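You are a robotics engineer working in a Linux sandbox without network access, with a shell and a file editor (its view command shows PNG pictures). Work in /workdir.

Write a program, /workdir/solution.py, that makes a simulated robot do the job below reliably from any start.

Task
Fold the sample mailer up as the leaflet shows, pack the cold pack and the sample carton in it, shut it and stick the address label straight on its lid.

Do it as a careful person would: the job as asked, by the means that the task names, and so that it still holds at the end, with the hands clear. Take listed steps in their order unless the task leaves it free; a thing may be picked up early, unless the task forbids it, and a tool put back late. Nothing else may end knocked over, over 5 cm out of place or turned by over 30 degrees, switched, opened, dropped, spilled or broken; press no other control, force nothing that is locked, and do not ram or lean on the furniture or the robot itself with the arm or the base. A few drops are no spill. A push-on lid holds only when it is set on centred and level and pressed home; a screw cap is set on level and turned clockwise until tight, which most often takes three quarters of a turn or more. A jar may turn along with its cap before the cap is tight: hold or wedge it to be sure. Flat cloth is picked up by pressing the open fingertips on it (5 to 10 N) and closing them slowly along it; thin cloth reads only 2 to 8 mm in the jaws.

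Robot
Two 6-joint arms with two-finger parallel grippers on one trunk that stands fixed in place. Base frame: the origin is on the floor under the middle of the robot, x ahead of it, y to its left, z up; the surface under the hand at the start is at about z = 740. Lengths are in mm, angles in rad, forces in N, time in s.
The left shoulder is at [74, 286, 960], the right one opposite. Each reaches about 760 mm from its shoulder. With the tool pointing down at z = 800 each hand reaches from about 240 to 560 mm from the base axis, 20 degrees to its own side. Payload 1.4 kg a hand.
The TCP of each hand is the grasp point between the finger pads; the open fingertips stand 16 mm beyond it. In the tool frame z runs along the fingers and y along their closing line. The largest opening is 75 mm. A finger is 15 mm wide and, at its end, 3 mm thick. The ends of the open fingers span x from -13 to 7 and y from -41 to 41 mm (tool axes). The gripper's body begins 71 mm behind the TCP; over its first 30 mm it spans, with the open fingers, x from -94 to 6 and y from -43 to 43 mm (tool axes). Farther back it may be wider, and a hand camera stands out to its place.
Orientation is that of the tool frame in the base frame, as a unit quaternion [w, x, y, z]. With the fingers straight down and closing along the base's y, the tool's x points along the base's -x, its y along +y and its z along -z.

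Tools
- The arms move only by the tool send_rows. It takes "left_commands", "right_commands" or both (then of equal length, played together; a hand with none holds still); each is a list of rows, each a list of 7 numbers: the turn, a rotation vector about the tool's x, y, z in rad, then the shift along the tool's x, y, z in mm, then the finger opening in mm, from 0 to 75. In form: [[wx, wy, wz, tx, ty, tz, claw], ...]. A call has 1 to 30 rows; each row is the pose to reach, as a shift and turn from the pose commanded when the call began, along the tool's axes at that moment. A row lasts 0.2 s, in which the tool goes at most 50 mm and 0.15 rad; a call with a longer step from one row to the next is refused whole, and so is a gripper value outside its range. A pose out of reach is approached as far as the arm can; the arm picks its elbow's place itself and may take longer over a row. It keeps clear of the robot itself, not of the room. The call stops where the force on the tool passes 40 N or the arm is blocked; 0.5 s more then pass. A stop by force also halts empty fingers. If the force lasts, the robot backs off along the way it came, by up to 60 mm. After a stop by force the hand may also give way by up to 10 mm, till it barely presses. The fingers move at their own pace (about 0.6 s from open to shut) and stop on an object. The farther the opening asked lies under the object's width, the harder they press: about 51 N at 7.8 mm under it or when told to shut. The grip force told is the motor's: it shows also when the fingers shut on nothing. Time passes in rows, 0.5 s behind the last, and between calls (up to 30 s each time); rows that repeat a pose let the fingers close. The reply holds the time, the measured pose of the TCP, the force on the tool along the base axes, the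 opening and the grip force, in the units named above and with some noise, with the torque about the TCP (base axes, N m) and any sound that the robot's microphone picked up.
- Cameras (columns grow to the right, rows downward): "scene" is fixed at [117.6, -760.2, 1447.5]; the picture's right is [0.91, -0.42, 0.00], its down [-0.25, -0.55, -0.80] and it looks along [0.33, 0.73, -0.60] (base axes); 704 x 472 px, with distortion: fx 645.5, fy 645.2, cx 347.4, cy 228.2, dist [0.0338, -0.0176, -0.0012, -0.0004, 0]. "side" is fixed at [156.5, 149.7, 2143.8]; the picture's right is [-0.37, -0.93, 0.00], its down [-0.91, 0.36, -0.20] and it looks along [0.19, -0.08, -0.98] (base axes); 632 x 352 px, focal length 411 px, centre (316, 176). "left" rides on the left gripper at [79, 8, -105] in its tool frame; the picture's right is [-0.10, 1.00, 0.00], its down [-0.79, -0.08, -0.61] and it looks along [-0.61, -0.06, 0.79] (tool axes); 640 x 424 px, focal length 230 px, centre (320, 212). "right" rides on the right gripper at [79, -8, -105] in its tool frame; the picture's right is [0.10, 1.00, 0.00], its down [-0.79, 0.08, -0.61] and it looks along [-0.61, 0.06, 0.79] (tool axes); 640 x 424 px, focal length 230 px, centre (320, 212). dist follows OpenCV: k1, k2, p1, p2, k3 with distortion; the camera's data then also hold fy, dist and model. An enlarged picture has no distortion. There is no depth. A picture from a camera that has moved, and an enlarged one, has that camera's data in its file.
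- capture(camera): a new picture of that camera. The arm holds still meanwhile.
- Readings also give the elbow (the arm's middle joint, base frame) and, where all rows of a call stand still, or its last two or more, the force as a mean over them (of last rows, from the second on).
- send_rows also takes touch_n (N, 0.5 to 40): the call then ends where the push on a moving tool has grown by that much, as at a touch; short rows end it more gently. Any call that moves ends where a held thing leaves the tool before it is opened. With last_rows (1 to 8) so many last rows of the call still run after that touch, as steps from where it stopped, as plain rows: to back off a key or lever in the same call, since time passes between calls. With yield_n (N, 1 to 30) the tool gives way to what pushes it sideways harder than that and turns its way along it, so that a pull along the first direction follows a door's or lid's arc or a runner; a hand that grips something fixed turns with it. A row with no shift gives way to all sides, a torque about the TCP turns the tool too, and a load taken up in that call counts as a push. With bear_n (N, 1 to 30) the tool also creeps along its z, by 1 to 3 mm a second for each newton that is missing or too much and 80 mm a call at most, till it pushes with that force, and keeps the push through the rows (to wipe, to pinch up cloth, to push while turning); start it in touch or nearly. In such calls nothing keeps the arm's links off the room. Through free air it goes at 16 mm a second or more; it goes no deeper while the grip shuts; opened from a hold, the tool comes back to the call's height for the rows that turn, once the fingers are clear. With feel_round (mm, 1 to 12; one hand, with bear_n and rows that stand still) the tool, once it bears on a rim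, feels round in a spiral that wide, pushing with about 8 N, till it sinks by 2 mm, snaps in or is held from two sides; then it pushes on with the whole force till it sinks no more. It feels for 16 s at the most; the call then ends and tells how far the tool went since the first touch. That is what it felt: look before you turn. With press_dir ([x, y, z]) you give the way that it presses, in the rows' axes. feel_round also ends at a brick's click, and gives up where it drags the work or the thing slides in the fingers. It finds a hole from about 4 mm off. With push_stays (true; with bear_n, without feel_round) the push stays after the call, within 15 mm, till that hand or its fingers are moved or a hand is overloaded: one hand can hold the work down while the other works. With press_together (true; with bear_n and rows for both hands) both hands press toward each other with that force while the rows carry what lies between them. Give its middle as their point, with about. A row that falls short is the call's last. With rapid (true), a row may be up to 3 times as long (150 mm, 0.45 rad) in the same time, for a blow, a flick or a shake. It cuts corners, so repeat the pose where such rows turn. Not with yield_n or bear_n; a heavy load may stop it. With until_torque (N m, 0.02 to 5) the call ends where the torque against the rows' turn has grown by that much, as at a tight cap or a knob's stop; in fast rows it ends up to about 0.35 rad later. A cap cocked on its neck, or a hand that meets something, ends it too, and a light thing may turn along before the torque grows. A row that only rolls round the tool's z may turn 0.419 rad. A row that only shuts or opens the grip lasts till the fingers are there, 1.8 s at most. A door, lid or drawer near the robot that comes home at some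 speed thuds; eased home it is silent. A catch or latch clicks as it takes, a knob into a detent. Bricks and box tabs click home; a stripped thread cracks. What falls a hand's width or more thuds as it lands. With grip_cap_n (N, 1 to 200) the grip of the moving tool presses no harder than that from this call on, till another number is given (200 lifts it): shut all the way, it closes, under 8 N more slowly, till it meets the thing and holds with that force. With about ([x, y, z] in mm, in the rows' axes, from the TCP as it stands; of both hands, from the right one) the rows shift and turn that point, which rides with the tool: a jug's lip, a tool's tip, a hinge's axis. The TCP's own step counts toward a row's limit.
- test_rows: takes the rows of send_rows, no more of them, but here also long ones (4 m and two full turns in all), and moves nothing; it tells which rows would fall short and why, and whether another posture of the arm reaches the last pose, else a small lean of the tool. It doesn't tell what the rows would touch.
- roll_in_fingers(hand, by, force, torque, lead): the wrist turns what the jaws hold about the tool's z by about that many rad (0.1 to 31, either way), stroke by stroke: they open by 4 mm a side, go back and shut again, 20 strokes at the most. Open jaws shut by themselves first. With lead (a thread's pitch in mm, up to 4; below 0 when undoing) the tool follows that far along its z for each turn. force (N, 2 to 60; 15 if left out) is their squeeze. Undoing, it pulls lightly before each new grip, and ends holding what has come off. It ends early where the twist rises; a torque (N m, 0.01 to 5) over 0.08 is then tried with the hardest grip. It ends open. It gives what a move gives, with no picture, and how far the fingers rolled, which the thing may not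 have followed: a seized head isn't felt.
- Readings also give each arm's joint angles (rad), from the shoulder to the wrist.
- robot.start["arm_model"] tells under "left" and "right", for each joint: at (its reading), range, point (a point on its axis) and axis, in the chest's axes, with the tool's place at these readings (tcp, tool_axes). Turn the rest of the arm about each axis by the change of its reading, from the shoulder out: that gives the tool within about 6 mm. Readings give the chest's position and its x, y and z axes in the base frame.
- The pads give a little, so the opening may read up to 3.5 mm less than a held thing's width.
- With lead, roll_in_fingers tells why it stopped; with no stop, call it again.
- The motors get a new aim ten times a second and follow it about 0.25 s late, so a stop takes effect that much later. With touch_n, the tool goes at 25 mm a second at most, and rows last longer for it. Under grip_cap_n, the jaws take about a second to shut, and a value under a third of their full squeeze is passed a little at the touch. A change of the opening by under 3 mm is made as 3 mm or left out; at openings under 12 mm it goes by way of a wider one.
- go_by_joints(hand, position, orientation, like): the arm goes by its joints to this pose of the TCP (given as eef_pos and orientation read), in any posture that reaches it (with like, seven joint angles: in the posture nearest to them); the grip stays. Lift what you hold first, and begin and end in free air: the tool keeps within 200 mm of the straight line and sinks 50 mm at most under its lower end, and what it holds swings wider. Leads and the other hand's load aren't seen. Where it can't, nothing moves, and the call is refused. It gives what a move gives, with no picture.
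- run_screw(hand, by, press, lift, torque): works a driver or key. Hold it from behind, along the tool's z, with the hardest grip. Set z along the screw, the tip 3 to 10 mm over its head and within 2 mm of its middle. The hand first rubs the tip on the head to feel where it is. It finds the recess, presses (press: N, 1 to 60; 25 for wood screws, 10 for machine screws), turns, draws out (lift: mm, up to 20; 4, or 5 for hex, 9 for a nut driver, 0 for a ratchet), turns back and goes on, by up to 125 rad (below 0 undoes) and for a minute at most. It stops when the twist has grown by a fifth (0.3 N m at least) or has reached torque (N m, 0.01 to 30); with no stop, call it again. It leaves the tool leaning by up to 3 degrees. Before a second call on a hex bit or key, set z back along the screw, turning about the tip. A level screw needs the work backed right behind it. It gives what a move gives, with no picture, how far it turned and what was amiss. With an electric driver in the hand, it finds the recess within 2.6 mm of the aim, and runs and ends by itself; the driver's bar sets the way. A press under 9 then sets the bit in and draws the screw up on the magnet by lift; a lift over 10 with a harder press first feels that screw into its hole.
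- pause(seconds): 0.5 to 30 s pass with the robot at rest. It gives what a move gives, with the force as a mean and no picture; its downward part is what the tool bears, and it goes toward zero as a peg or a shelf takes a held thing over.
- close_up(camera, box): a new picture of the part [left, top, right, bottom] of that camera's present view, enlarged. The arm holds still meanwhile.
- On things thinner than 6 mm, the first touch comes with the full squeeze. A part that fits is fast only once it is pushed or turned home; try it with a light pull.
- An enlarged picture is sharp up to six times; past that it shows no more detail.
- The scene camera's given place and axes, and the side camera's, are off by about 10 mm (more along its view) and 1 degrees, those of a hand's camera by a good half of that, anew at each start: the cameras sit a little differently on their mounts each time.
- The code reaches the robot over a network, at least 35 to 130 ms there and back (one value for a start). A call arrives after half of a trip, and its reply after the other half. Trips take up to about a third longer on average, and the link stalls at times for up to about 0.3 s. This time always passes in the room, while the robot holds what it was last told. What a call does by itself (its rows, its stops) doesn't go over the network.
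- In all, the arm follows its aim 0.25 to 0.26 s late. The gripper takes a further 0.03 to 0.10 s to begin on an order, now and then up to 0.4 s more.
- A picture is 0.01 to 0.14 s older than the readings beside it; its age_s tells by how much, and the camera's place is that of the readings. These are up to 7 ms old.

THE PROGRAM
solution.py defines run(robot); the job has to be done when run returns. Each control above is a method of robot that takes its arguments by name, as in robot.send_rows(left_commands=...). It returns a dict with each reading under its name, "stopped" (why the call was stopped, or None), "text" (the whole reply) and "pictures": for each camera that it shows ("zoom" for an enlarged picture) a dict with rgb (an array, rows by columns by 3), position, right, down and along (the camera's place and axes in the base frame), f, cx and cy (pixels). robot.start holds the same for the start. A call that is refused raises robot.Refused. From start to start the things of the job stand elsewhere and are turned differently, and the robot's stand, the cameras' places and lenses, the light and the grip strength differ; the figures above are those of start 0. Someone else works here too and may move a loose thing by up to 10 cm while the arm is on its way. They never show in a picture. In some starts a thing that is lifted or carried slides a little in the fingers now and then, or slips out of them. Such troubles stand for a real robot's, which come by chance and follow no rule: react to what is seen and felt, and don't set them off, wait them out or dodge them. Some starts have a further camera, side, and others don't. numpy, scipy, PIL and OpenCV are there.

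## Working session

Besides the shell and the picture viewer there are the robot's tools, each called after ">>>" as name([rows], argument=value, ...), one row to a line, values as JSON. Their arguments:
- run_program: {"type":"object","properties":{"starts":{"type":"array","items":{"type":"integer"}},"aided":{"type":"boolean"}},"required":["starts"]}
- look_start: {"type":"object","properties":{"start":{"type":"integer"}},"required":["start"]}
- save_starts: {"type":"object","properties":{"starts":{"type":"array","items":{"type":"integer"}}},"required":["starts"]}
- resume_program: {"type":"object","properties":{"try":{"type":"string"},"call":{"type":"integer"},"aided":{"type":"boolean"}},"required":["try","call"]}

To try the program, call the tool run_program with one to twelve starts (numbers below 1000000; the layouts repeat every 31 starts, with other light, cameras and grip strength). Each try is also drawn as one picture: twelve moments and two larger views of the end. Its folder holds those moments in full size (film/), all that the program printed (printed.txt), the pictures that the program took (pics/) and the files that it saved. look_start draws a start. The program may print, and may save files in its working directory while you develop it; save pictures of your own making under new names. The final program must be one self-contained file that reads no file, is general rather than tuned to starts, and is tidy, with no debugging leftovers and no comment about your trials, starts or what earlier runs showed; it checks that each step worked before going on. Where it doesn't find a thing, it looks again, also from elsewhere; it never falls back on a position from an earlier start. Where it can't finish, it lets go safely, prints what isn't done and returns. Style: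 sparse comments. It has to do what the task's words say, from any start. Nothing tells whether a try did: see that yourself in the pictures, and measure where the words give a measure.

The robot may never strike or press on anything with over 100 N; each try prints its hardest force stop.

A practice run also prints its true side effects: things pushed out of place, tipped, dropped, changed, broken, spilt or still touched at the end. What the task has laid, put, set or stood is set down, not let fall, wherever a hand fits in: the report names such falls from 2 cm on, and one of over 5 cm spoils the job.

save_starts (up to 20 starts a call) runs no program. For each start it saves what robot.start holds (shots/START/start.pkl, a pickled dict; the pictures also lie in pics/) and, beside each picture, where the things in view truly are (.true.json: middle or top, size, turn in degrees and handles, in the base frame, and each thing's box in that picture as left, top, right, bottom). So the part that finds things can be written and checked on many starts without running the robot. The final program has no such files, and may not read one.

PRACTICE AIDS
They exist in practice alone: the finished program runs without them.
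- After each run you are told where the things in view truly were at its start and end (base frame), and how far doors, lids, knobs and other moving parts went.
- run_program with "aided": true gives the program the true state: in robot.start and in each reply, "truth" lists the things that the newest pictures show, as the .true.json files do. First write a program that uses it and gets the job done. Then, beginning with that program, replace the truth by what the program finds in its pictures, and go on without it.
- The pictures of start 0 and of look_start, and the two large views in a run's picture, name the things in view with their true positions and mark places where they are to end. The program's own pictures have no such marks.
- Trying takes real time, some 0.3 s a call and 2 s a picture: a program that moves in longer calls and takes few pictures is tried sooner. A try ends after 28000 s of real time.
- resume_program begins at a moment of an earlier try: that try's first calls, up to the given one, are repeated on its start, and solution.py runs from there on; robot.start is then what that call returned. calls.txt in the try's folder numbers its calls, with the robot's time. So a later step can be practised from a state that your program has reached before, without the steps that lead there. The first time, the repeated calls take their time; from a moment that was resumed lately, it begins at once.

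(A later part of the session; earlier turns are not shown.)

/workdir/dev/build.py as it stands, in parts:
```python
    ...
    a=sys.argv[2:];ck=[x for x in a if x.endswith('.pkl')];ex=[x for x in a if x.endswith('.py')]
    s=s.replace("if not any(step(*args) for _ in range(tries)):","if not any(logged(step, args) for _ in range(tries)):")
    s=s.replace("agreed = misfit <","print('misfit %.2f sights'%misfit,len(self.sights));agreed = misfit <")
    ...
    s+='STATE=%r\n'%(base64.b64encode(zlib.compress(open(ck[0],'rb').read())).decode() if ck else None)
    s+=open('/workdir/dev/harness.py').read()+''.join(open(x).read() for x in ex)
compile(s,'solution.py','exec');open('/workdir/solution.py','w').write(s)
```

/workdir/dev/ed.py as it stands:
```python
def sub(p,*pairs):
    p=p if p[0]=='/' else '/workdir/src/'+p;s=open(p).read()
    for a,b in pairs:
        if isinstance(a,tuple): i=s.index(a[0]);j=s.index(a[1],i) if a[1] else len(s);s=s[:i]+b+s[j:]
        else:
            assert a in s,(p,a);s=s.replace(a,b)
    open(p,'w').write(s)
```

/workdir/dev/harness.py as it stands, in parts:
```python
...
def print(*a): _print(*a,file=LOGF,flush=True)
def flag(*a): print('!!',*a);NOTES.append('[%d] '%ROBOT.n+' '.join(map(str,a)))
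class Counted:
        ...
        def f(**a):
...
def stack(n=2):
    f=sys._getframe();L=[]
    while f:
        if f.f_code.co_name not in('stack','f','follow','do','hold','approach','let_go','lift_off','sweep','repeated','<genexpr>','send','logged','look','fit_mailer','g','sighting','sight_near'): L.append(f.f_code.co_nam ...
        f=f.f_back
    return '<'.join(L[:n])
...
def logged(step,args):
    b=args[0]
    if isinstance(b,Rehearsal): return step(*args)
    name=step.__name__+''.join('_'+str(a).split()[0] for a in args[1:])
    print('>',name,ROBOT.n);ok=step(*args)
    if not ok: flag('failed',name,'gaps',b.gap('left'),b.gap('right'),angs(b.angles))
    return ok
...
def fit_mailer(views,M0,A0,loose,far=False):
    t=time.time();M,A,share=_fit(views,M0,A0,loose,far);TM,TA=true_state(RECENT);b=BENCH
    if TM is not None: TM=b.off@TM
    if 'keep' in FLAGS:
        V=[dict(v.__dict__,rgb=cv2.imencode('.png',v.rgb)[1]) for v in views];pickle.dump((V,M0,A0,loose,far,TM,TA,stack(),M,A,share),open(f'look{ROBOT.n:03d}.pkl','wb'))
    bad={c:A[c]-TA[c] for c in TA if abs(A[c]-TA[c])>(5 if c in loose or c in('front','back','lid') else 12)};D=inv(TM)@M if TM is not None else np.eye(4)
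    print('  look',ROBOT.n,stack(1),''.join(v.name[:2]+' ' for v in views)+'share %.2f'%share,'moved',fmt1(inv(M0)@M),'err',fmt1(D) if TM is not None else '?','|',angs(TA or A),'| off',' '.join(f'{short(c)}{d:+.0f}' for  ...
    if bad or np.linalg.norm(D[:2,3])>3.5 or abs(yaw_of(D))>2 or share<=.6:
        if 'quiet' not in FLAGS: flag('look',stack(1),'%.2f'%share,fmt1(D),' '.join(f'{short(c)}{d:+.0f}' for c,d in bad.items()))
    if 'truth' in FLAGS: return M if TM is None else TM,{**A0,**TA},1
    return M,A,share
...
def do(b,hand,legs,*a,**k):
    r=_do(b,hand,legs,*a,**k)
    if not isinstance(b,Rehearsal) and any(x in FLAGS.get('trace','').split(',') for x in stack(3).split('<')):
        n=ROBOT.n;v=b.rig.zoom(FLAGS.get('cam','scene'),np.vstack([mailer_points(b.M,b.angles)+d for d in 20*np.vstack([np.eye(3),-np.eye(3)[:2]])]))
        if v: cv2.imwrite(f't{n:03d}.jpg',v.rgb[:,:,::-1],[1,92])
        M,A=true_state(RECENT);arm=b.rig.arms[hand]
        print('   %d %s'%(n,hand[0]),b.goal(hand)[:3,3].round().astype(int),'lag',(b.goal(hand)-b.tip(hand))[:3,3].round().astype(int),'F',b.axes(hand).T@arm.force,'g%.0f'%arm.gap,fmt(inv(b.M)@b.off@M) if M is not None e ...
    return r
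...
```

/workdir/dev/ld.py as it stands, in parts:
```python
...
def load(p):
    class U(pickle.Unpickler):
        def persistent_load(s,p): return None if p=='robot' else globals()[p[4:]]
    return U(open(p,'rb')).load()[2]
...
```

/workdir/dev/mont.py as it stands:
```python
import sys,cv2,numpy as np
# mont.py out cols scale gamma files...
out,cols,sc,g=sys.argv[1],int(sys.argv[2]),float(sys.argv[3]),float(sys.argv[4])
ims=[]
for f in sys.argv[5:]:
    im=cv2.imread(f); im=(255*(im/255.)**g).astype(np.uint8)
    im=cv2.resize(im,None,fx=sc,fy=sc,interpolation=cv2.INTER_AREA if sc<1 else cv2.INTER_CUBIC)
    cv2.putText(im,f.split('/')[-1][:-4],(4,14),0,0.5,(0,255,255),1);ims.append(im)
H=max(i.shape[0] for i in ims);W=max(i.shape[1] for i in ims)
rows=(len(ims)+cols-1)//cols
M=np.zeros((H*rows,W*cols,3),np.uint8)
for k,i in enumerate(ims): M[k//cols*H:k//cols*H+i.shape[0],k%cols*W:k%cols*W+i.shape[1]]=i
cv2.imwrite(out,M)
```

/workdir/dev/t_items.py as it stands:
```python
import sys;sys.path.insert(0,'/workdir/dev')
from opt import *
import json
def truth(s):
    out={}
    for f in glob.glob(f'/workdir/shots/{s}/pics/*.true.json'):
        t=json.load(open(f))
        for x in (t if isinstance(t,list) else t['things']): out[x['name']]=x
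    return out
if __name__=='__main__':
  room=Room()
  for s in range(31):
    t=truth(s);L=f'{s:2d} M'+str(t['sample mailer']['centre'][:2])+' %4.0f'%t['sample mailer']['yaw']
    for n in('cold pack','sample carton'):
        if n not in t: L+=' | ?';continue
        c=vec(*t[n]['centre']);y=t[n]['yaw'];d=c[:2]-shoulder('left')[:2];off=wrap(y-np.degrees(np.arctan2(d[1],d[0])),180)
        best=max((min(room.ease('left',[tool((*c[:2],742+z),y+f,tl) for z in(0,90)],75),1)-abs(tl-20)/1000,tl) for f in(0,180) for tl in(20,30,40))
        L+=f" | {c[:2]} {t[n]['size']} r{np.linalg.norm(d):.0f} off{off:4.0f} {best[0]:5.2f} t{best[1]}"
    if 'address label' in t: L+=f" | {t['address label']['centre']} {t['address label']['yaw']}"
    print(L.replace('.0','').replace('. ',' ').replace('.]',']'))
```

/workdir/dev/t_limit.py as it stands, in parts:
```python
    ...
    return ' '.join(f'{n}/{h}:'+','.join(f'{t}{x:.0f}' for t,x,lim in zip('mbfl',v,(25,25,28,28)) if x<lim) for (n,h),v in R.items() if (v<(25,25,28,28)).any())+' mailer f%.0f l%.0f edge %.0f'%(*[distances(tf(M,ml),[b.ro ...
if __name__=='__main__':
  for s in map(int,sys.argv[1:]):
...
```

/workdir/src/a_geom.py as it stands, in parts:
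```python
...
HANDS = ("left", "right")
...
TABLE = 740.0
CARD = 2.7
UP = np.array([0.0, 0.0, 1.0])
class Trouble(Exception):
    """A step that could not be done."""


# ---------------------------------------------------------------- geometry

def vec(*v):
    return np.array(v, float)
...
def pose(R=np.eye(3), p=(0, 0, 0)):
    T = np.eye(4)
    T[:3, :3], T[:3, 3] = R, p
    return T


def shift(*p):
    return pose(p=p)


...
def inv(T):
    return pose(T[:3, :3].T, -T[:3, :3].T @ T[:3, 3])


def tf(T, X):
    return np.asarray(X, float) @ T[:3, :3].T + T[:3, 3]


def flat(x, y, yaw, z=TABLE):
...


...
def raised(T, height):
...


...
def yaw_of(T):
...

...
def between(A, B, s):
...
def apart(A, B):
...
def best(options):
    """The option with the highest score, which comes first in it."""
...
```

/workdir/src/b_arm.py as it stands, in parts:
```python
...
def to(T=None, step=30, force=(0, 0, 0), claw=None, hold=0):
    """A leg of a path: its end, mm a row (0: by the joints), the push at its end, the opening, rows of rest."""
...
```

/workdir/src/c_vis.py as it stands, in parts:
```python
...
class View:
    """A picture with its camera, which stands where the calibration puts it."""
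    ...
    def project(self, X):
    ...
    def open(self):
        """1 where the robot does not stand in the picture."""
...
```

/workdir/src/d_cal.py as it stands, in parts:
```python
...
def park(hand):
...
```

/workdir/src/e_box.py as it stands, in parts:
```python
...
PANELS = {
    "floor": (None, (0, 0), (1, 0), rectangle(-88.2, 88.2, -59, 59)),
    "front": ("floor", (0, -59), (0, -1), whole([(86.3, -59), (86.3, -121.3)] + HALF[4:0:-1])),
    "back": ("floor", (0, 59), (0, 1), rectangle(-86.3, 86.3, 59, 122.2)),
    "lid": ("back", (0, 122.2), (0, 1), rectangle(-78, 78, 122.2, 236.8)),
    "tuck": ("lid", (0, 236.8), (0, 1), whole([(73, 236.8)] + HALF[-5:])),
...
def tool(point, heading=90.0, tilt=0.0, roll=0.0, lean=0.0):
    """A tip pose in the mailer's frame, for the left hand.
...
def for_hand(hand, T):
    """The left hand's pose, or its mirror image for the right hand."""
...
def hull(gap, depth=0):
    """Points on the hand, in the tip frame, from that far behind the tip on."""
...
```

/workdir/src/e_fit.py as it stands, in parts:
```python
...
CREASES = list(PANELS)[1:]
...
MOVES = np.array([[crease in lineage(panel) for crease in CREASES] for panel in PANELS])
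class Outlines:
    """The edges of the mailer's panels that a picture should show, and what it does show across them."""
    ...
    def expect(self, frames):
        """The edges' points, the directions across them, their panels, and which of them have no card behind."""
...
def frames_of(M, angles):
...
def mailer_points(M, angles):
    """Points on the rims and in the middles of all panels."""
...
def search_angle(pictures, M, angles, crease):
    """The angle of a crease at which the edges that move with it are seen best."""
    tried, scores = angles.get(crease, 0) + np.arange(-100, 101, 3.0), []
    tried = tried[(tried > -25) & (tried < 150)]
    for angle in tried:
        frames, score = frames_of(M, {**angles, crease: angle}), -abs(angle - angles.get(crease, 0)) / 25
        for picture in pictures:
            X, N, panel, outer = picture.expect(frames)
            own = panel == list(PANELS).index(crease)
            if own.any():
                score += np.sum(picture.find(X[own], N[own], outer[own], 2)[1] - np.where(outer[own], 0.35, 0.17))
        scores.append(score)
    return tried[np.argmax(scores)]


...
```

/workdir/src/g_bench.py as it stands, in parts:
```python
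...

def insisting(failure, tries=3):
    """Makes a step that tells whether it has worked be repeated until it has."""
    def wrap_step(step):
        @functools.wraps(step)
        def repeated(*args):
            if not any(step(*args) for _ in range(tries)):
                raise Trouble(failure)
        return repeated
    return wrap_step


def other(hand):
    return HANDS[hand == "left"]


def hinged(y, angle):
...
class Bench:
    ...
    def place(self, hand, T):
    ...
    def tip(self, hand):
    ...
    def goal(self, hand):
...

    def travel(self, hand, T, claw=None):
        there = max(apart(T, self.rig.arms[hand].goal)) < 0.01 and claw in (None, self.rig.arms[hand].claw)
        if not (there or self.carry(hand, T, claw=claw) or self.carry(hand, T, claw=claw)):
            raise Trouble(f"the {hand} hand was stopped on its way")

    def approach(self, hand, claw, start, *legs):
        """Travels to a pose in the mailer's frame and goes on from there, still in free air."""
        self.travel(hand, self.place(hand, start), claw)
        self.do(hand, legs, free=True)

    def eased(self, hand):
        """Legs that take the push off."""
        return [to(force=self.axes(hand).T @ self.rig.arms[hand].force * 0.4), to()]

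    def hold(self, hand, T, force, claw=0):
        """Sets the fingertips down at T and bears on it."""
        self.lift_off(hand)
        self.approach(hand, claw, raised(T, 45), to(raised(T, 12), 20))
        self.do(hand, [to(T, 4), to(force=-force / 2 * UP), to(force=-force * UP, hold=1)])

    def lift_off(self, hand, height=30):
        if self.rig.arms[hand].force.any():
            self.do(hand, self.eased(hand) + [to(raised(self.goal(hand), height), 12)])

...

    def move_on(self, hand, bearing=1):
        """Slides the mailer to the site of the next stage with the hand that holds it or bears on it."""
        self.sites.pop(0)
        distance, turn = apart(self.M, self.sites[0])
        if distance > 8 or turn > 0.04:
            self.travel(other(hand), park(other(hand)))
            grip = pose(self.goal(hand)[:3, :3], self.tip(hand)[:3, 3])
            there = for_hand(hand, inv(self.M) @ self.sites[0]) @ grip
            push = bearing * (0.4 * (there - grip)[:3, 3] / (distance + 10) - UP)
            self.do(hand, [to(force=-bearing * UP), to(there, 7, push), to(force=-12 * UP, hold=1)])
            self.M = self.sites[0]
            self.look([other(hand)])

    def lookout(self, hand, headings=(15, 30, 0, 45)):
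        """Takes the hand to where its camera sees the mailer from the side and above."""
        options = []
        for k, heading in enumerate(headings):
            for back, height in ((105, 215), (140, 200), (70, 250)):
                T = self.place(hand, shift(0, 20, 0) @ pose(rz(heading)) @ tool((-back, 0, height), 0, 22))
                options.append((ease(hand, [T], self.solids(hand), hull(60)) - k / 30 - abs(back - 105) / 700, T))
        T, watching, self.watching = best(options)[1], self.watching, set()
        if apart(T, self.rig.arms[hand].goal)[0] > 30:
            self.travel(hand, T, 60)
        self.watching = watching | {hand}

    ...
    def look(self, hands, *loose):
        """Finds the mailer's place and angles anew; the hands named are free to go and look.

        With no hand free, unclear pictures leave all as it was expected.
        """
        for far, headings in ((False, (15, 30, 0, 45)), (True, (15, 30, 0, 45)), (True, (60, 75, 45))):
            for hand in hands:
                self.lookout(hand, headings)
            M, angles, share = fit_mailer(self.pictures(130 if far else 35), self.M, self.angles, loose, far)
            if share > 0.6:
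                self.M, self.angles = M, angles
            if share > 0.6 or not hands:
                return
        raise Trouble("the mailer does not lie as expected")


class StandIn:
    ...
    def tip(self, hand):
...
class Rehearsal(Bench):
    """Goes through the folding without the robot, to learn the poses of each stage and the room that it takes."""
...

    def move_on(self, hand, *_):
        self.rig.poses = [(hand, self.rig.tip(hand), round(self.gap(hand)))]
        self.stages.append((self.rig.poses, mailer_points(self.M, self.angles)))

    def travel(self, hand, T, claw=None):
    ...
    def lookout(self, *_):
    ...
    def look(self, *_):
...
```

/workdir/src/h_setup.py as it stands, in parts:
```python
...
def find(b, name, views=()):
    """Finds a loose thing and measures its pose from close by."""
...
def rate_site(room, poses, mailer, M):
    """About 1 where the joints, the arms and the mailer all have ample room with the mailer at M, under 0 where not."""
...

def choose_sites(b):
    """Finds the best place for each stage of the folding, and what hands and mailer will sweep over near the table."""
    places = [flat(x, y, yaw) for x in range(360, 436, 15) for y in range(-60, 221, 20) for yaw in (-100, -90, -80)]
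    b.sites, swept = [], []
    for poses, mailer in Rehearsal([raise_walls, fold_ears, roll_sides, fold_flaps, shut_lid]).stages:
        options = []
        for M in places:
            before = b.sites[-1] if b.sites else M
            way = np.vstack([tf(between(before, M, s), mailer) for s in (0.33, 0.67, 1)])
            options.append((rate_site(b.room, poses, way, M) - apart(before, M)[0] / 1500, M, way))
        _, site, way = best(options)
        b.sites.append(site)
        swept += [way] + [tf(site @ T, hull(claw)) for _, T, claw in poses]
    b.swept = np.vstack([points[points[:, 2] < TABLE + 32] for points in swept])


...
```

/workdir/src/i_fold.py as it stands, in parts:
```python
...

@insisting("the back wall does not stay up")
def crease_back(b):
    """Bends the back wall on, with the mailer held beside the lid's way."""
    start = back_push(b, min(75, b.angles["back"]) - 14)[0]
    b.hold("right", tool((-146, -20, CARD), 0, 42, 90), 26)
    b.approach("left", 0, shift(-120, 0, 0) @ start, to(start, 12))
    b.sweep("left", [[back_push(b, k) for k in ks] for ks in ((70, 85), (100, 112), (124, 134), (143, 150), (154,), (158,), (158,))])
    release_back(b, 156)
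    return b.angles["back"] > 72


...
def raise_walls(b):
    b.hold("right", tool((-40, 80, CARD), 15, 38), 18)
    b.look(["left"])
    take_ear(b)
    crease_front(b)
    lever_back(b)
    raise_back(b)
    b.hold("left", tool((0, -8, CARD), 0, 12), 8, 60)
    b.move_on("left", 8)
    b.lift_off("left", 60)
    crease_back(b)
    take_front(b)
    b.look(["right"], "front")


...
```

>>> resume_program(try="073_start16", call=99, aided=true)

```text
start 16: the program ran to its end; ended at 582 s after 192 calls; force stops 1, the hardest at 68 N; side effects: parcel is still touched; parcel right front ear is still touched; parcel right back ear is still touched; picture: runs/078_start16/film.png
truly, at the start (base frame, mm): sample mailer middle [441.0, 112.0, 741.0], turned -89.0 degrees; cold pack middle [543.0, 429.0, 749.0], turned 109.0 degrees; sample mailer inside top [445.0, 112.0, 743.0], turned -89.0 degrees; sample carton middle [361.0, 412.0, 749.0], turned 177.0 degrees; address label middle [485.0, -301.0, 816.0], turned -54.0 degrees; sample mailer right front ear middle [355.0, -1.0, 741.0], turned to -0.0 degrees (shut 90.0, open 0.0); sample mailer left front ear middle [349.0, 221.0, 741.0], turned to -0.0 degrees (shut 90.0, open 0.0); sample mailer left inner wall middle [437.0, 301.0, 741.0], turned to 0.0 degrees (shut 90.0, open 0.0); sample mailer left wall top middle [437.0, 267.0, 741.0], turned to 0.0 degrees (shut 90.0, open 0.0); sample mailer left outer wall middle [438.0, 232.0, 741.0], turned to -0.0 degrees (shut 90.0, open 0.0); sample mailer front wall middle [351.0, 110.0, 741.0], turned to 0.0 degrees (shut 90.0, open 0.0); sample mailer right wall top middle [445.0, -43.0, 741.0], turned to 0.0 degrees (shut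 90.0, open 0.0); sample mailer right outer wall middle [444.0, -8.0, 741.0], turned to -0.0 degrees (shut 90.0, open 0.0); sample mailer right inner wall middle [446.0, -77.0, 741.0], turned to 0.0 degrees (shut 90.0, open 0.0); sample mailer left back ear middle [528.0, 225.0, 741.0], turned to 0.0 degrees (shut 90.0, open 0.0); sample mailer right back ear middle [533.0, 3.0, 741.0], turned to 0.0 degrees (shut 90.0, open 0.0)
truly, at the end (base frame, mm): sample mailer middle [399.0, 161.0, 741.0], turned -88.0 degrees; cold pack middle [543.0, 429.0, 749.0], turned 109.0 degrees; sample mailer inside top [403.0, 162.0, 743.0], turned -88.0 degrees; sample carton middle [366.0, 459.0, 749.0], turned -177.0 degrees; address label middle [485.0, -301.0, 816.0], turned -54.0 degrees; sample mailer right front ear middle [367.0, 76.0, 773.0], turned to 90.7 degrees (shut 90.0, open 0.0); sample mailer right back ear middle [438.0, 78.0, 774.0], turned to 90.6 degrees (shut 90.0, open 0.0); sample mailer right outer wall middle [404.0, 42.0, 742.0], turned to 0.0 degrees (shut 90.0, open 0.0); sample mailer right wall top middle [405.0, 7.0, 742.0], turned to 0.6 degrees (shut 90.0, open 0.0); sample mailer front wall middle [338.0, 159.0, 773.0], turned to 86.2 degrees (shut 90.0, open 0.0); sample mailer back wall middle [461.0, 164.0, 773.0], turned to 84.1 degrees (shut 90.0, open 0.0); sample mailer right inner wall middle [406.0, -27.0, 742.0], turned to 0.1 degrees (shut 90.0, open 0.0); sample mailer right lid wing middle [475.0, 64.0, 862.0], turned to 0.2 degrees (shut 90.0, open 0.0); sample mailer lid middle [470.0, 164.0, 861.0], turned to -0.4 degrees (shut 90.0, open 0.0); sample mailer left outer wall middle [394.0, 281.0, 742.0], turned to 0.6 degrees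 (shut 90.0, open 0.0); sample mailer left back ear middle [455.0, 275.0, 772.0], turned to 1.8 degrees (shut 90.0, open 0.0)
truly, parts that move: sample mailer right front ear turns from 90 (shut) to 0 (open) degrees: -0 at the start, -0 to 172 on the way, 90.7 at the end; sample mailer left front ear turns from 90 (shut) to 0 (open) degrees: -0 at the start, -0 to -0 on the way, 0 at the end; sample mailer left inner wall turns from 90 (shut) to 0 (open) degrees: 0 at the start, 0 to 1 on the way, 0.9 at the end; sample mailer left wall top turns from 90 (shut) to 0 (open) degrees: 0 at the start, 0 to 4 on the way, 1 at the end; sample mailer left outer wall turns from 90 (shut) to 0 (open) degrees: -0 at the start, -6.8 to 0.9 on the way, 0.6 at the end; sample mailer front wall turns from 90 (shut) to 0 (open) degrees: 0 at the start, 0 to 90 on the way, 86.2 at the end; sample mailer right wall top turns from 90 (shut) to 0 (open) degrees: 0 at the start, 0 to 0.7 on the way, 0.6 at the end; sample mailer right outer wall turns from 90 (shut) to 0 (open) degrees: -0 at the start, -0 to 1.8 on the way, 0 at the end
[116] failed lift_ear gaps 60.1 0.0 LBE8
[183] raise_walls ['left hand : row 5 (row 5: the arm would meet the other arm; short by 16.0 mm and 0.0 rad)']
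[187] stop in crease_back<raise_walls stopped in row 8 (right hand): the force on the tool passed its limit 
[193] stop in crease_back<raise_walls stopped in row 13 (right hand): the arm was blocked (hand on something
[218] look release_back 0.50 (0.2 0.1 0.1) BW-25
[284] look pinch_ears 0.53 (0.0 -1.7 0.3) BW-29
[290] look fold_ears 0.60 (0.0 -0.9 0.4) BW-28
ENDED in 4 folding the ears in: Trouble('the right hand does not reach [389. 129. 743.]') calls 291 pics 74 527s
```

```bash
cd /workdir; cut -c1-200 runs/078_start16/log.txt | grep -v "^!!" | sed -n 14,75p
```

```text
   176 l [-37  26   2] lag [-14   4   1] F [  0.   0. -12.] g60 (-15 21 1.5) FW35 BW64 LBE9
  look 182 move_on le ri sc si share 0.72 moved (20.1 -17.3 -8.7) err (0.2 -0.0 -0.1) | FW35 BW64 LBE9 | off  0.3s
  [183] raise_walls ['left hand out of reach, approached as far as the arm can: row 5 (row 5: the arm would meet the other arm; short by 16.0 mm and 0.0 rad)'] 
> crease_back 183
   185 r [-146  -20   15] lag [ -6  -2 -20] F [0. 0. 0.] g0 (-1 0 0.1) FW35 BW64 LBE9
   187 r [-149  -20   19] lag [0 0 0] F [  0.   0. -26.] g1 (-1 0 0.1) FW35 BW64 LBE9
   191 l [-55 116  36] lag [-1  3  2] F [0. 0. 0.] g0 (9 2 -4.1) BW64 LBE9
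   193 l [-54  66  53] lag [0 0 0] F [-0.  -2.  -0.4] g0 (21 -26 0.9) BW64 LBE9 RO2
   195 l [-55  45  60] lag [ 0 12  9] F [-0.  -3.4 -2.9] g0 (21 -26 1.2) BW97 LBE10
   197 l [-55  24  50] lag [2 2 5] F [ 0.1 -1.8 -3.9] g0 (21 -26 1.2) BW113 LBE10 LO-3
   199 l [-55  10  34] lag [ 6  6 12] F [  0.4  -5.8 -17.7] g0 (21 -27 1.3) BW140 LBE-5 RBE-6
   201 l [-55   8  30] lag [ 6  5 10] F [  1.2  -5.9 -20.4] g0 (21 -27 1.3) BW143 LBE-12 RBE-12
   203 l [-55   6  27] lag [6 4 8] F [  1.9  -5.8 -23.2] g0 (21 -27 1.3) BW145 LBE-18 RBE-17
   205 l [-55   6  27] lag [6 4 8] F [  2.   -5.4 -22.5] g0 (21 -27 1.3) BW145 LBE-18 RBE-19
   207 l [-195   94  114] lag [-1 -3 -5] F [0. 0. 0.] g0 (21 -27 1.3) FW35 BW81 LBE2 RBE-6
   209 r [-161  -23   74] lag [ 1 -2  6] F [0. 0. 0.] g0 (21 -27 1.3) BW81 LBE2 RBE-6
  look 218 release_back le ri sc si share 0.50 moved (20.7 -26.6 1.5) err (0.2 0.1 0.1) | BW81 LBE2 RBE-6 | off BW-25 1.7s
> take_front 218
  look 228 raise_walls le ri sc si share 0.71 moved (13.4 1.8 -1.7) err (-1.0 0.1 0.2) | FW89 BW78 LBE2 | off  1.1s
CK 4 call 228 pics 49 291s
===== 4 folding the ears in
   231 l [-247  -60   32] lag [-4 -5  0] F [  0.   0. -12.] g2 (-193 6 2.1) FW89 BW76 LBE2
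  look 237 move_on le ri sc si share 0.73 moved (4.2 4.8 1.0) err (0.3 -0.2 0.1) | FW89 BW76 LBE2 | off  0.3s
> fold_ear_right_back 237
  look 249 fold_ear le ri sc si share 0.75 moved (-0.9 -0.5 -0.0) err (-0.7 -0.6 -0.0) | FW90 BW60 LBE2 RBE89 | off  1.8s
> fold_ear_right_front 249
  look 261 fold_ear le ri sc si share 0.71 moved (-0.8 -0.7 0.0) err (-0.8 -0.7 0.0) | FW90 BW60 LBE2 RFE88 RBE89 | off  1.9s
> right_back 261
  look 269 right_back le ri sc si share 0.71 moved (-4.3 0.6 1.0) err (-0.1 -0.4 -0.0) | FW90 BW76 LBE2 RFE88 | off  1.1s
> pinch_ears 270
  look 284 pinch_ears le ri sc si share 0.53 moved (0.3 -1.9 0.1) err (0.0 -1.7 0.3) | FW86 BW84 RFE91 RBE91 | off BW-29 1.0s
  look 290 fold_ears le ri sc si share 0.60 moved (-0.0 -0.8 0.3) err (0.0 -0.9 0.4) | FW86 BW84 RFE91 RBE91 | off BW-28 1.9s
Traceback (most recent call last):
  File "solution.py", line 2412, in run
    print('=====',k,name);step(b)
                          ~~~~^^^
  File "solution.py", line 1884, in fold_ears
    b.move_on("right")
    ~~~~~~~~~^^^^^^^^^
  File "solution.py", line 1351, in move_on
    self.do(hand, [to(force=-bearing * UP), to(there, 7, push), to(force=-12 * UP, hold=1)])
    ~~~~~~~^^^^^^^^^^^^^^^^^^^^^^^^^^^^^^^^^^^^^^^^^^^^^^^^^^^^^^^^^^^^^^^^^^^^^^^^^^^^^^^^^
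  File "solution.py", line 2425, in do
    r=_do(b,hand,legs,*a,**k)
  File "solution.py", line 1288, in do
    return self.rig.follow(hand, legs, free, other(hand) if braced else None, **options)
           ~~~~~~~~~~~~~~~^^^^^^^^^^^^^^^^^^^^^^^^^^^^^^^^^^^^^^^^^^^^^^^^^^^^^^^^^^^^^^
  File "solution.py", line 357, in follow
    rows.append((arm.lead(P, begin + (force - begin) * (i + 1) / len(poses)), claw))
                 ~~~~~~~~^^^^^^^^^^^^^^^^^^^^^^^^^^^^^^^^^^^^^^^^^^^^^^^^^^^
  File "solution.py", line 258, in lead
    q = self.solve(T)
  File "solution.py", line 253, in solve
    raise Trouble(f"the {self.hand} hand does not reach {T[:3, 3].round()}")
<run_path>.Trouble: the right hand does not reach [389. 129. 743.]

ENDED in 4 folding the ears in: Trouble('the right hand does not reach [389. 129. 743.]')
```

```bash
cd /workdir; P=runs/078_start16; python dev/mont.py tmp/m.png 3 0.6 0.7 $P/t176.jpg $P/t185.jpg $P/t187.jpg $P/t191.jpg $P/t193.jpg $P/t203.jpg
```

```text
(no output)
```

View /workdir/tmp/m.png

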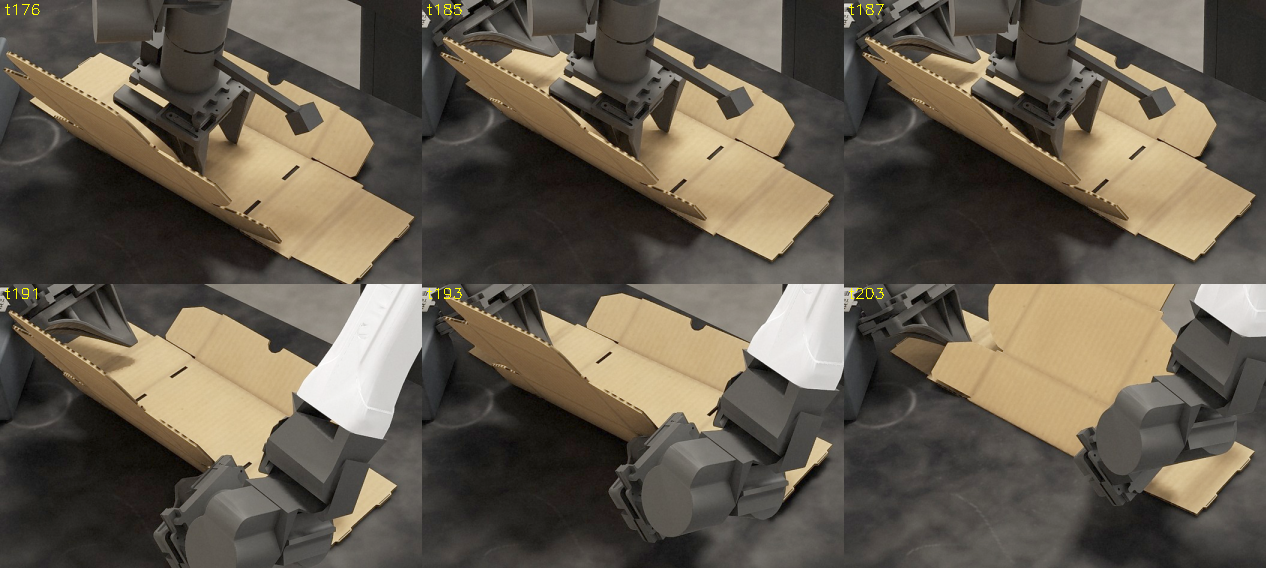

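```bash
cd /workdir; python - <<'E'
import sys;sys.path.insert(0,'dev')
from ed import sub
sub('a_geom.py',('''    """A step that could not be done."""
''','''    """A step that could not be done."""


class Miss(Trouble):
    """A try that went wrong and has left the hand free for another."""
'''))
sub('g_bench.py',
(('def insisting(','def other('),'''def insisting(failure, tries=3):
    """Makes a step that tells whether it has worked be repeated until it has."""
    def wrap_step(step):
        @functools.wraps(step)
        def repeated(*args):
            for _ in range(tries):
                with contextlib.suppress(Miss):
                    if step(*args):
                        return
            raise Trouble(failure)
        return repeated
    return wrap_step


'''),
(('    def approach(self','    def eased('),'''    def approach(self, hand, claw, start, *legs):
        """Travels to a pose in the mailer's frame and goes on from there, still in free air."""
        self.travel(hand, self.place(hand, start), claw)
        if not self.do(hand, legs, free=True) or apart(self.tip(hand), self.goal(hand))[0] > 12:
            self.do(hand, [to(leg[0], 12) for leg in legs[-2::-1] if leg[0] is not None] + [to(start, 15)])
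            self.look([hand])
            raise Miss(f"something is in the {hand} hand's way")

'''),
(('    def hold(self','    def lift_off('),'''    @insisting("the mailer could not be held down")
    def hold(self, hand, T, force):
        """Sets the shut fingers down at T and bears on it."""
        self.lift_off(hand)
        self.approach(hand, 0, raised(T, 45), to(raised(T, 12), 20), to(raised(T, 1), 4))
        return self.do(hand, [to(T), to(force=-force / 2 * UP), to(force=-force * UP, hold=1)])

'''),
(('    def move_on(self, hand, bearing=1):','    def lookout(self, hand, headings'),'''    def next_site(self):
        self.sites.pop(0)
        return self.sites[0]

    def move_on(self, hand):
        """Slides the mailer to the site of the next stage with the hand that holds it."""
        site = self.next_site()
        for _ in range(2):
            distance, turn = apart(self.M, site)
            if distance > 9 or turn > 0.05:
                self.travel(other(hand), park(other(hand)))
                grip = pose(self.goal(hand)[:3, :3], self.tip(hand)[:3, 3])
                there = for_hand(hand, inv(self.M) @ site @ for_hand(hand, grip))
                self.do(hand, [to(force=-UP), to(there, 7, -UP), to(force=-12 * UP, hold=1)])
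                self.M = site
                self.look([other(hand)])

'''),
(('    def move_on(self, hand, *_):','    def travel(self, hand, T, claw=None):\n        self.rig.follow'),'''    def next_site(self):
        self.rig.poses = [(hand, arm.goal, round(arm.claw)) for hand, arm in self.rig.arms.items() if arm.force.any()]
        self.stages.append((self.rig.poses, mailer_points(self.M, self.angles)))
        return self.M

'''))
sub('i_fold.py',('''    b.hold("left", tool((0, -8, CARD), 0, 12), 8, 60)
    b.move_on("left", 8)
    b.lift_off("left", 60)
''','''    push_away(b, b.next_site())
'''),
('''@insisting("the back wall does not stay up")''','''@insisting("the mailer does not slide away from the robot")
def push_away(b, site):
    """Pushes the mailer by the foot of its back wall until the hands have room in front of it."""
    distance = (inv(b.M) @ site)[1, 3]
    if distance > 9:
        start = tool((0, 35, 10), 60, 15, -60)
        b.approach("left", 0, raised(start, 70), to(start, 10))
        b.do("left", [to(shift(0, 21 + distance, 0) @ start, 5, hold=1), to(shift(0, distance - 10, 70) @ start, 12)])
        b.M = b.M @ shift(0, distance, 0)
        b.look(HANDS, "back")
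    return (inv(b.M) @ site)[1, 3] < 14


@insisting("the back wall does not stay up")'''),
('tool((-146, -20, CARD), 0, 42, 90), 26)','tool((-148, -20, CARD), 0, 32, 90), 26)'))
sub('h_setup.py',(('def choose_sites(b):','GRIP = '),'''def pushed_away(M):
    return M @ shift(0, max(0, 400 - M[0, 3]), 0)


def choose_sites(b):
    """Finds the best place for each stage of the folding, and what hands and mailer will sweep over near the table."""
    places = [flat(x, y, yaw) for x in range(360, 436, 15) for y in range(-60, 221, 20) for yaw in (-100, -90, -80)]
    stages = Rehearsal([raise_walls, fold_ears, roll_sides, fold_flaps, shut_lid]).stages

    def way(mailer, before, M):
        return np.vstack([tf(between(before, M, s), mailer) for s in (0.33, 0.67, 1)])

    def rate(k, before, M):
        return rate_site(b.room, stages[k][0], way(stages[k][1], before, M), M) - apart(before, M)[0] / 1500

    first = best((min(rate(0, M, M), rate(1, M, pushed_away(M))), M) for M in places)[1]
    b.sites = [first, pushed_away(first)]
    for k in range(2, len(stages)):
        b.sites.append(best((rate(k, b.sites[-1], M), M) for M in places)[1])
    swept = []
    for (poses, mailer), before, site in zip(stages, [first] + b.sites, b.sites):
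        swept += [way(mailer, before, site)] + [tf(site @ T, hull(claw)) for _, T, claw in poses]
    b.swept = np.vstack([points[points[:, 2] < TABLE + 32] for points in swept])


'''))
sub('e_fit.py',('own = panel == list(PANELS).index(crease)','own = MOVES[panel, CREASES.index(crease)]'))
sub('/workdir/dev/build.py',('"if not any(step(*args) for _ in range(tries)):","if not any(logged(step, args) for _ in range(tries)):"','"if step(*args):","if logged(step, args):"'))
sub('/workdir/dev/harness.py',("""    name=step.__name__+''.join('_'+str(a).split()[0] for a in args[1:])
    print('>',name,ROBOT.n);ok=step(*args)
""","""    name=step.__name__+''.join('_'+a.split()[0] for a in args[1:] if isinstance(a,str))
    if 'hold' not in name: print('>',name,ROBOT.n)
    try: ok=step(*args)
    except Miss as e: flag('miss',name,e);raise
"""),("'hold','approach','let_go'","'hold','approach','let_go','carry','travel'"))
E
python dev/t_limit.py 16 8 15 20 22 28 29 2 24 5 7 9 11 12 13 18 21 2>&1 | sed 's/mailer//g' | cut -c1-250
```

```text
16 390 40 -90 crease_front/l:m17 raise_back/l:m24  f65 l25 edge 82 || 400 40 -90 crease_back/r:f20 crease_back/l:m24 take_front/l:m20  f59 l151 edge 92 ||
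8 375 -20 -90 crease_front/l:m15  f55 l7 edge 100 || 400 -20 -90 crease_back/r:f10  f41 l125 edge 125 ||
15 360 40 -90 crease_front/r:b18 crease_front/l:m6  f41 l-10 edge 102 || 400 40 -90 crease_back/r:f10 crease_back/l:m24 take_front/l:m20  f37 l94 edge 142 ||
20 375 20 -90 crease_front/l:m12  f23 l-1 edge 112 || 400 20 -90 crease_back/r:f10 take_front/l:m23  f24 l118 edge 137 ||
22 390 -60 -90 raise_back/l:l27  f63 l23 edge 88 || 400 -60 -90 crease_back/l:l25  f78 l154 edge 98 ||
28 360 -20 -90 crease_front/r:b18 crease_front/l:m10  f26 l7 edge 39 || 400 -20 -90 crease_back/r:f8 crease_back/l:l5  f26 l110 edge 79 ||
29 375 -60 -90 take_ear/l:l22 crease_front/l:m21 raise_back/l:l18  f46 l5 edge 113 || 400 -60 -90 crease_back/l:l10  f98 l120 edge 138 ||
2 390 40 -90 crease_front/l:m17 raise_back/l:m24  f68 l60 edge 46 || 400 40 -90 crease_back/r:f22 crease_back/l:m24 take_front/l:m20  f62 l191 edge 56 ||
24 405 20 -90 crease_front/l:m24  f60 l17 edge 69 || 405 20 -90 crease_back/r:f23 take_front/l:m25  f60 l160 edge 69 ||
5 390 40 -90 crease_front/l:m17 raise_back/l:m24  f24 l64 edge 75 || 400 40 -90 crease_back/l:m24 take_front/l:m20  f54 l198 edge 85 ||
7 435 100 -80 crease_front/l:m19 raise_back/l:m23  f30 l20 edge 118 || 435 100 -80 crease_back/r:f11 take_front/l:m19  f30 l157 edge 118 ||
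9 390 40 -90 crease_front/l:m17 raise_back/l:m24  f22 l67 edge 43 || 400 40 -90 crease_back/l:m24 take_front/l:m20  f95 l202 edge 53 ||
11 390 40 -90 crease_front/l:m17 raise_back/l:m24  f8 l67 edge 87 || 400 40 -90 crease_back/l:m24 take_front/l:m20  f49 l202 edge 97 ||
12 405 20 -90 crease_front/l:m24  f50 l45 edge 44 || 405 20 -90 crease_back/r:f17 take_front/l:m25  f53 l188 edge 44 ||
13 435 100 -80 crease_front/l:m19 raise_back/l:m23  f44 l89 edge 34 || 435 100 -80 crease_back/r:f13 take_front/l:m19  f44 l233 edge 34 ||
18 390 40 -90 raise_walls/r:f22 crease_front/l:m17 raise_back/l:m24  f11 l74 edge 75 || 400 40 -90 crease_back/r:f11 crease_back/l:m24 take_front/l:m20  f22 l209 edge 85 ||
21 435 100 -80 crease_front/l:m19 raise_back/l:m23  f56 l22 edge 73 || 435 100 -80 crease_back/r:f24 take_front/l:m19  f56 l162 edge 73 ||
```

```bash
cd /workdir; cat > dev/t_fit.py <<'E'
import sys,pickle,glob,time;sys.path.insert(0,'/workdir/dev')
from opt import *
def short(c): return {'front':'FW','back':'BW','lid':'LID','tuck':'TK'}.get(c) or ''.join(w[0].upper() for w in c.split())
def get(f):
    V,M0,A0,loose,far,TM,TA,st,M,A,share=pickle.load(open(f,'rb'));views=[]
    for d in V:
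        v=View.__new__(View);v.__dict__=dict(d,rgb=cv2.imdecode(d['rgb'],1));views.append(v)
    return views,M0,A0,loose,far,TM,TA,st
def draw(views,M,A,out,TM=None,TA=None):
    ims=[]
    for v in views:
        im=(255*(v.rgb[:,:,::-1]/255.)**.7).astype(np.uint8).copy();p=Outlines(v);X,N,panel,outer=p.expect(frames_of(M,A))
        if len(X):
            off,clear=p.find(X,N,outer,2)
            for u,o,c in zip(v.project(X),outer,clear): cv2.circle(im,tuple(np.round(u).astype(int).tolist()),2,((0,255,0) if o else (255,255,0)) if c>.2 else ((0,0,255) if o else (255,0,255)),-1)
        ims.append(cv2.resize(im,(560,372),interpolation=cv2.INTER_AREA))
    ims+=[0*ims[0]]*(len(ims)%2);cv2.imwrite(out,np.vstack([np.hstack(ims[i:i+2]) for i in range(0,len(ims),2)]))
def one(f,noside=False,show=False):
    views,M0,A0,loose,far,TM,TA,st=get(f)
    if noside: views=[v for v in views if v.name!='side']
    M,A,share=fit_mailer(views,M0,A0,loose,far);D=inv(TM)@M if TM is not None else np.eye(4)
    bad={c:A[c]-TA[c] for c in TA if abs(A[c]-TA[c])>(4 if c in loose or c in('front','back','lid') else 12)}
    if show: draw(views,M,A,'/workdir/tmp/m.png')
    return share,bool(bad) or np.linalg.norm(D[:2,3])>3 or abs(yaw_of(D))>1.5,'%s %s%s %.2f (%.1f %.1f %.1f) '%(f[5:8]+'/'+f[-7:-4],st.split('<')[0],' noside'*noside,share,*D[:2,3],yaw_of(D))+' '.join(f'{short(c)}{TA[c]:.0f}{d:+.0f}(from{A0[c]:.0f})' for c,d in bad.items())
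if __name__=='__main__':
    a=sys.argv[1:];F=[x for x in a if x.endswith('.pkl')]
    if 'show' in a: print(one(F[0],'noside' in a,True)[2]);sys.exit()
    from multiprocessing import Pool
    cv2.setNumThreads(1)
    with Pool(2) as p: R=p.starmap(one,[(f,n) for f in F for n in((False,True) if 'both' in a else ('noside' in a,))])
    for s,bad,t in R:
        if bad or s<.55 or 'all' in a: print(t)
    print(len(R),'looks, bad',sum(r[1] for r in R),'share min %.2f median %.2f'%(min(r[0] for r in R),np.median([r[0] for r in R])))
E
OMP_NUM_THREADS=1 python dev/t_fit.py runs/073*/look*.pkl runs/078*/look*.pkl both
```

```text
073/201 fold_ear 0.60 (-0.5 -1.4 0.1) BW52-7(from66)
073/201 fold_ear noside 0.68 (-1.2 -1.6 0.1) BW52-6(from66) RBE90-4(from86)
078/249 fold_ear 0.76 (-0.6 -0.5 -0.0) BW60-4(from76) RBE89-5(from86)
078/249 fold_ear noside 0.79 (-1.4 -0.5 0.0) BW60-4(from76) RBE89-5(from86)
078/261 fold_ear 0.71 (-0.8 -0.7 0.0) BW60-4(from60)
078/261 fold_ear noside 0.78 (-2.2 -0.7 0.1) BW60-4(from60)
58 looks, bad 6 share min 0.60 median 0.73
```

```bash
cd /workdir; sed -i 's/tool((-148, -20, CARD), 0, 32, 90), 26)/tool((-184, 0, CARD), 0, 10, 90), 28)/' src/i_fold.py; sed -i 's/share > 0.6/share > 0.52/g' src/g_bench.py; sed -i 's/share<=.6/share<=.52/' dev/harness.py; python dev/t_limit.py 16 8 15 20 22 28 29 7 11 12 13 18 21 2>&1 | sed 's/mailer//g' | cut -c1-250;  python dev/t_fit.py runs/078*/look284.pkl show
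```

```text
16 390 0 -90 crease_front/l:m19  f33 l16 edge 83 || 400 0 -90 crease_back/r:f15  f27 l150 edge 93 ||
8 360 -60 -90 crease_front/r:b18 crease_front/l:m16 lever_back/r:m24  f31 l16 edge 85 || 400 -60 -90 crease_back/r:f15  f8 l120 edge 125 ||
15 360 40 -90 crease_front/r:b18 crease_front/l:m6  f41 l-10 edge 102 || 400 40 -90 crease_back/r:f16 crease_back/l:m24 take_front/l:m20  f37 l94 edge 142 ||
20 375 0 -90 crease_front/l:m13 lever_back/r:f12  f3 l1 edge 113 || 400 0 -90 crease_back/r:f17  f7 l120 edge 138 ||
22 390 -60 -90 raise_back/l:l27  f63 l23 edge 88 || 400 -60 -90 crease_back/l:l25  f78 l154 edge 98 ||
28 360 -40 -90 raise_walls/r:f27 crease_front/r:b18,f28 crease_front/l:m13  f6 l11 edge 38 || 400 -40 -90 crease_back/r:f14 crease_back/l:l9  f6 l114 edge 78 ||
29 375 -60 -90 take_ear/l:l22 crease_front/l:m21 raise_back/l:l18  f46 l5 edge 113 || 400 -60 -90 crease_back/l:l10  f98 l120 edge 138 ||
7 435 100 -80 crease_front/l:m19 raise_back/l:m23  f30 l20 edge 118 || 435 100 -80 crease_back/r:f16 take_front/l:m19  f30 l157 edge 118 ||
11 390 40 -90 crease_front/l:m17 raise_back/l:m24  f8 l67 edge 87 || 400 40 -90 crease_back/r:f26 crease_back/l:m24 take_front/l:m20  f49 l202 edge 97 ||
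12 390 -20 -90 crease_front/l:m21  f11 l67 edge 30 || 400 -20 -90 crease_back/r:f17  f37 l200 edge 40 ||
13 435 0 -80 raise_walls/r:f21 crease_front/r:f22 crease_front/l:m22 lever_back/r:m20 raise_back/r:m20  f8 l102 edge 31 || 435 0 -80 crease_back/r:f15  f21 l246 edge 31 ||
18 390 40 -90 raise_walls/r:f22 crease_front/l:m17 raise_back/l:m24  f11 l74 edge 75 || 400 40 -90 crease_back/r:f15 crease_back/l:m24 take_front/l:m20  f22 l209 edge 85 ||
21 390 20 -90 raise_walls/r:f25 crease_front/r:f25 crease_front/l:m18  f20 l64 edge 27 || 400 20 -90 crease_back/r:f15 take_front/l:m23  f12 l198 edge 37 ||
078/284 pinch_ears 0.72 (0.2 -1.2 0.1) 
```

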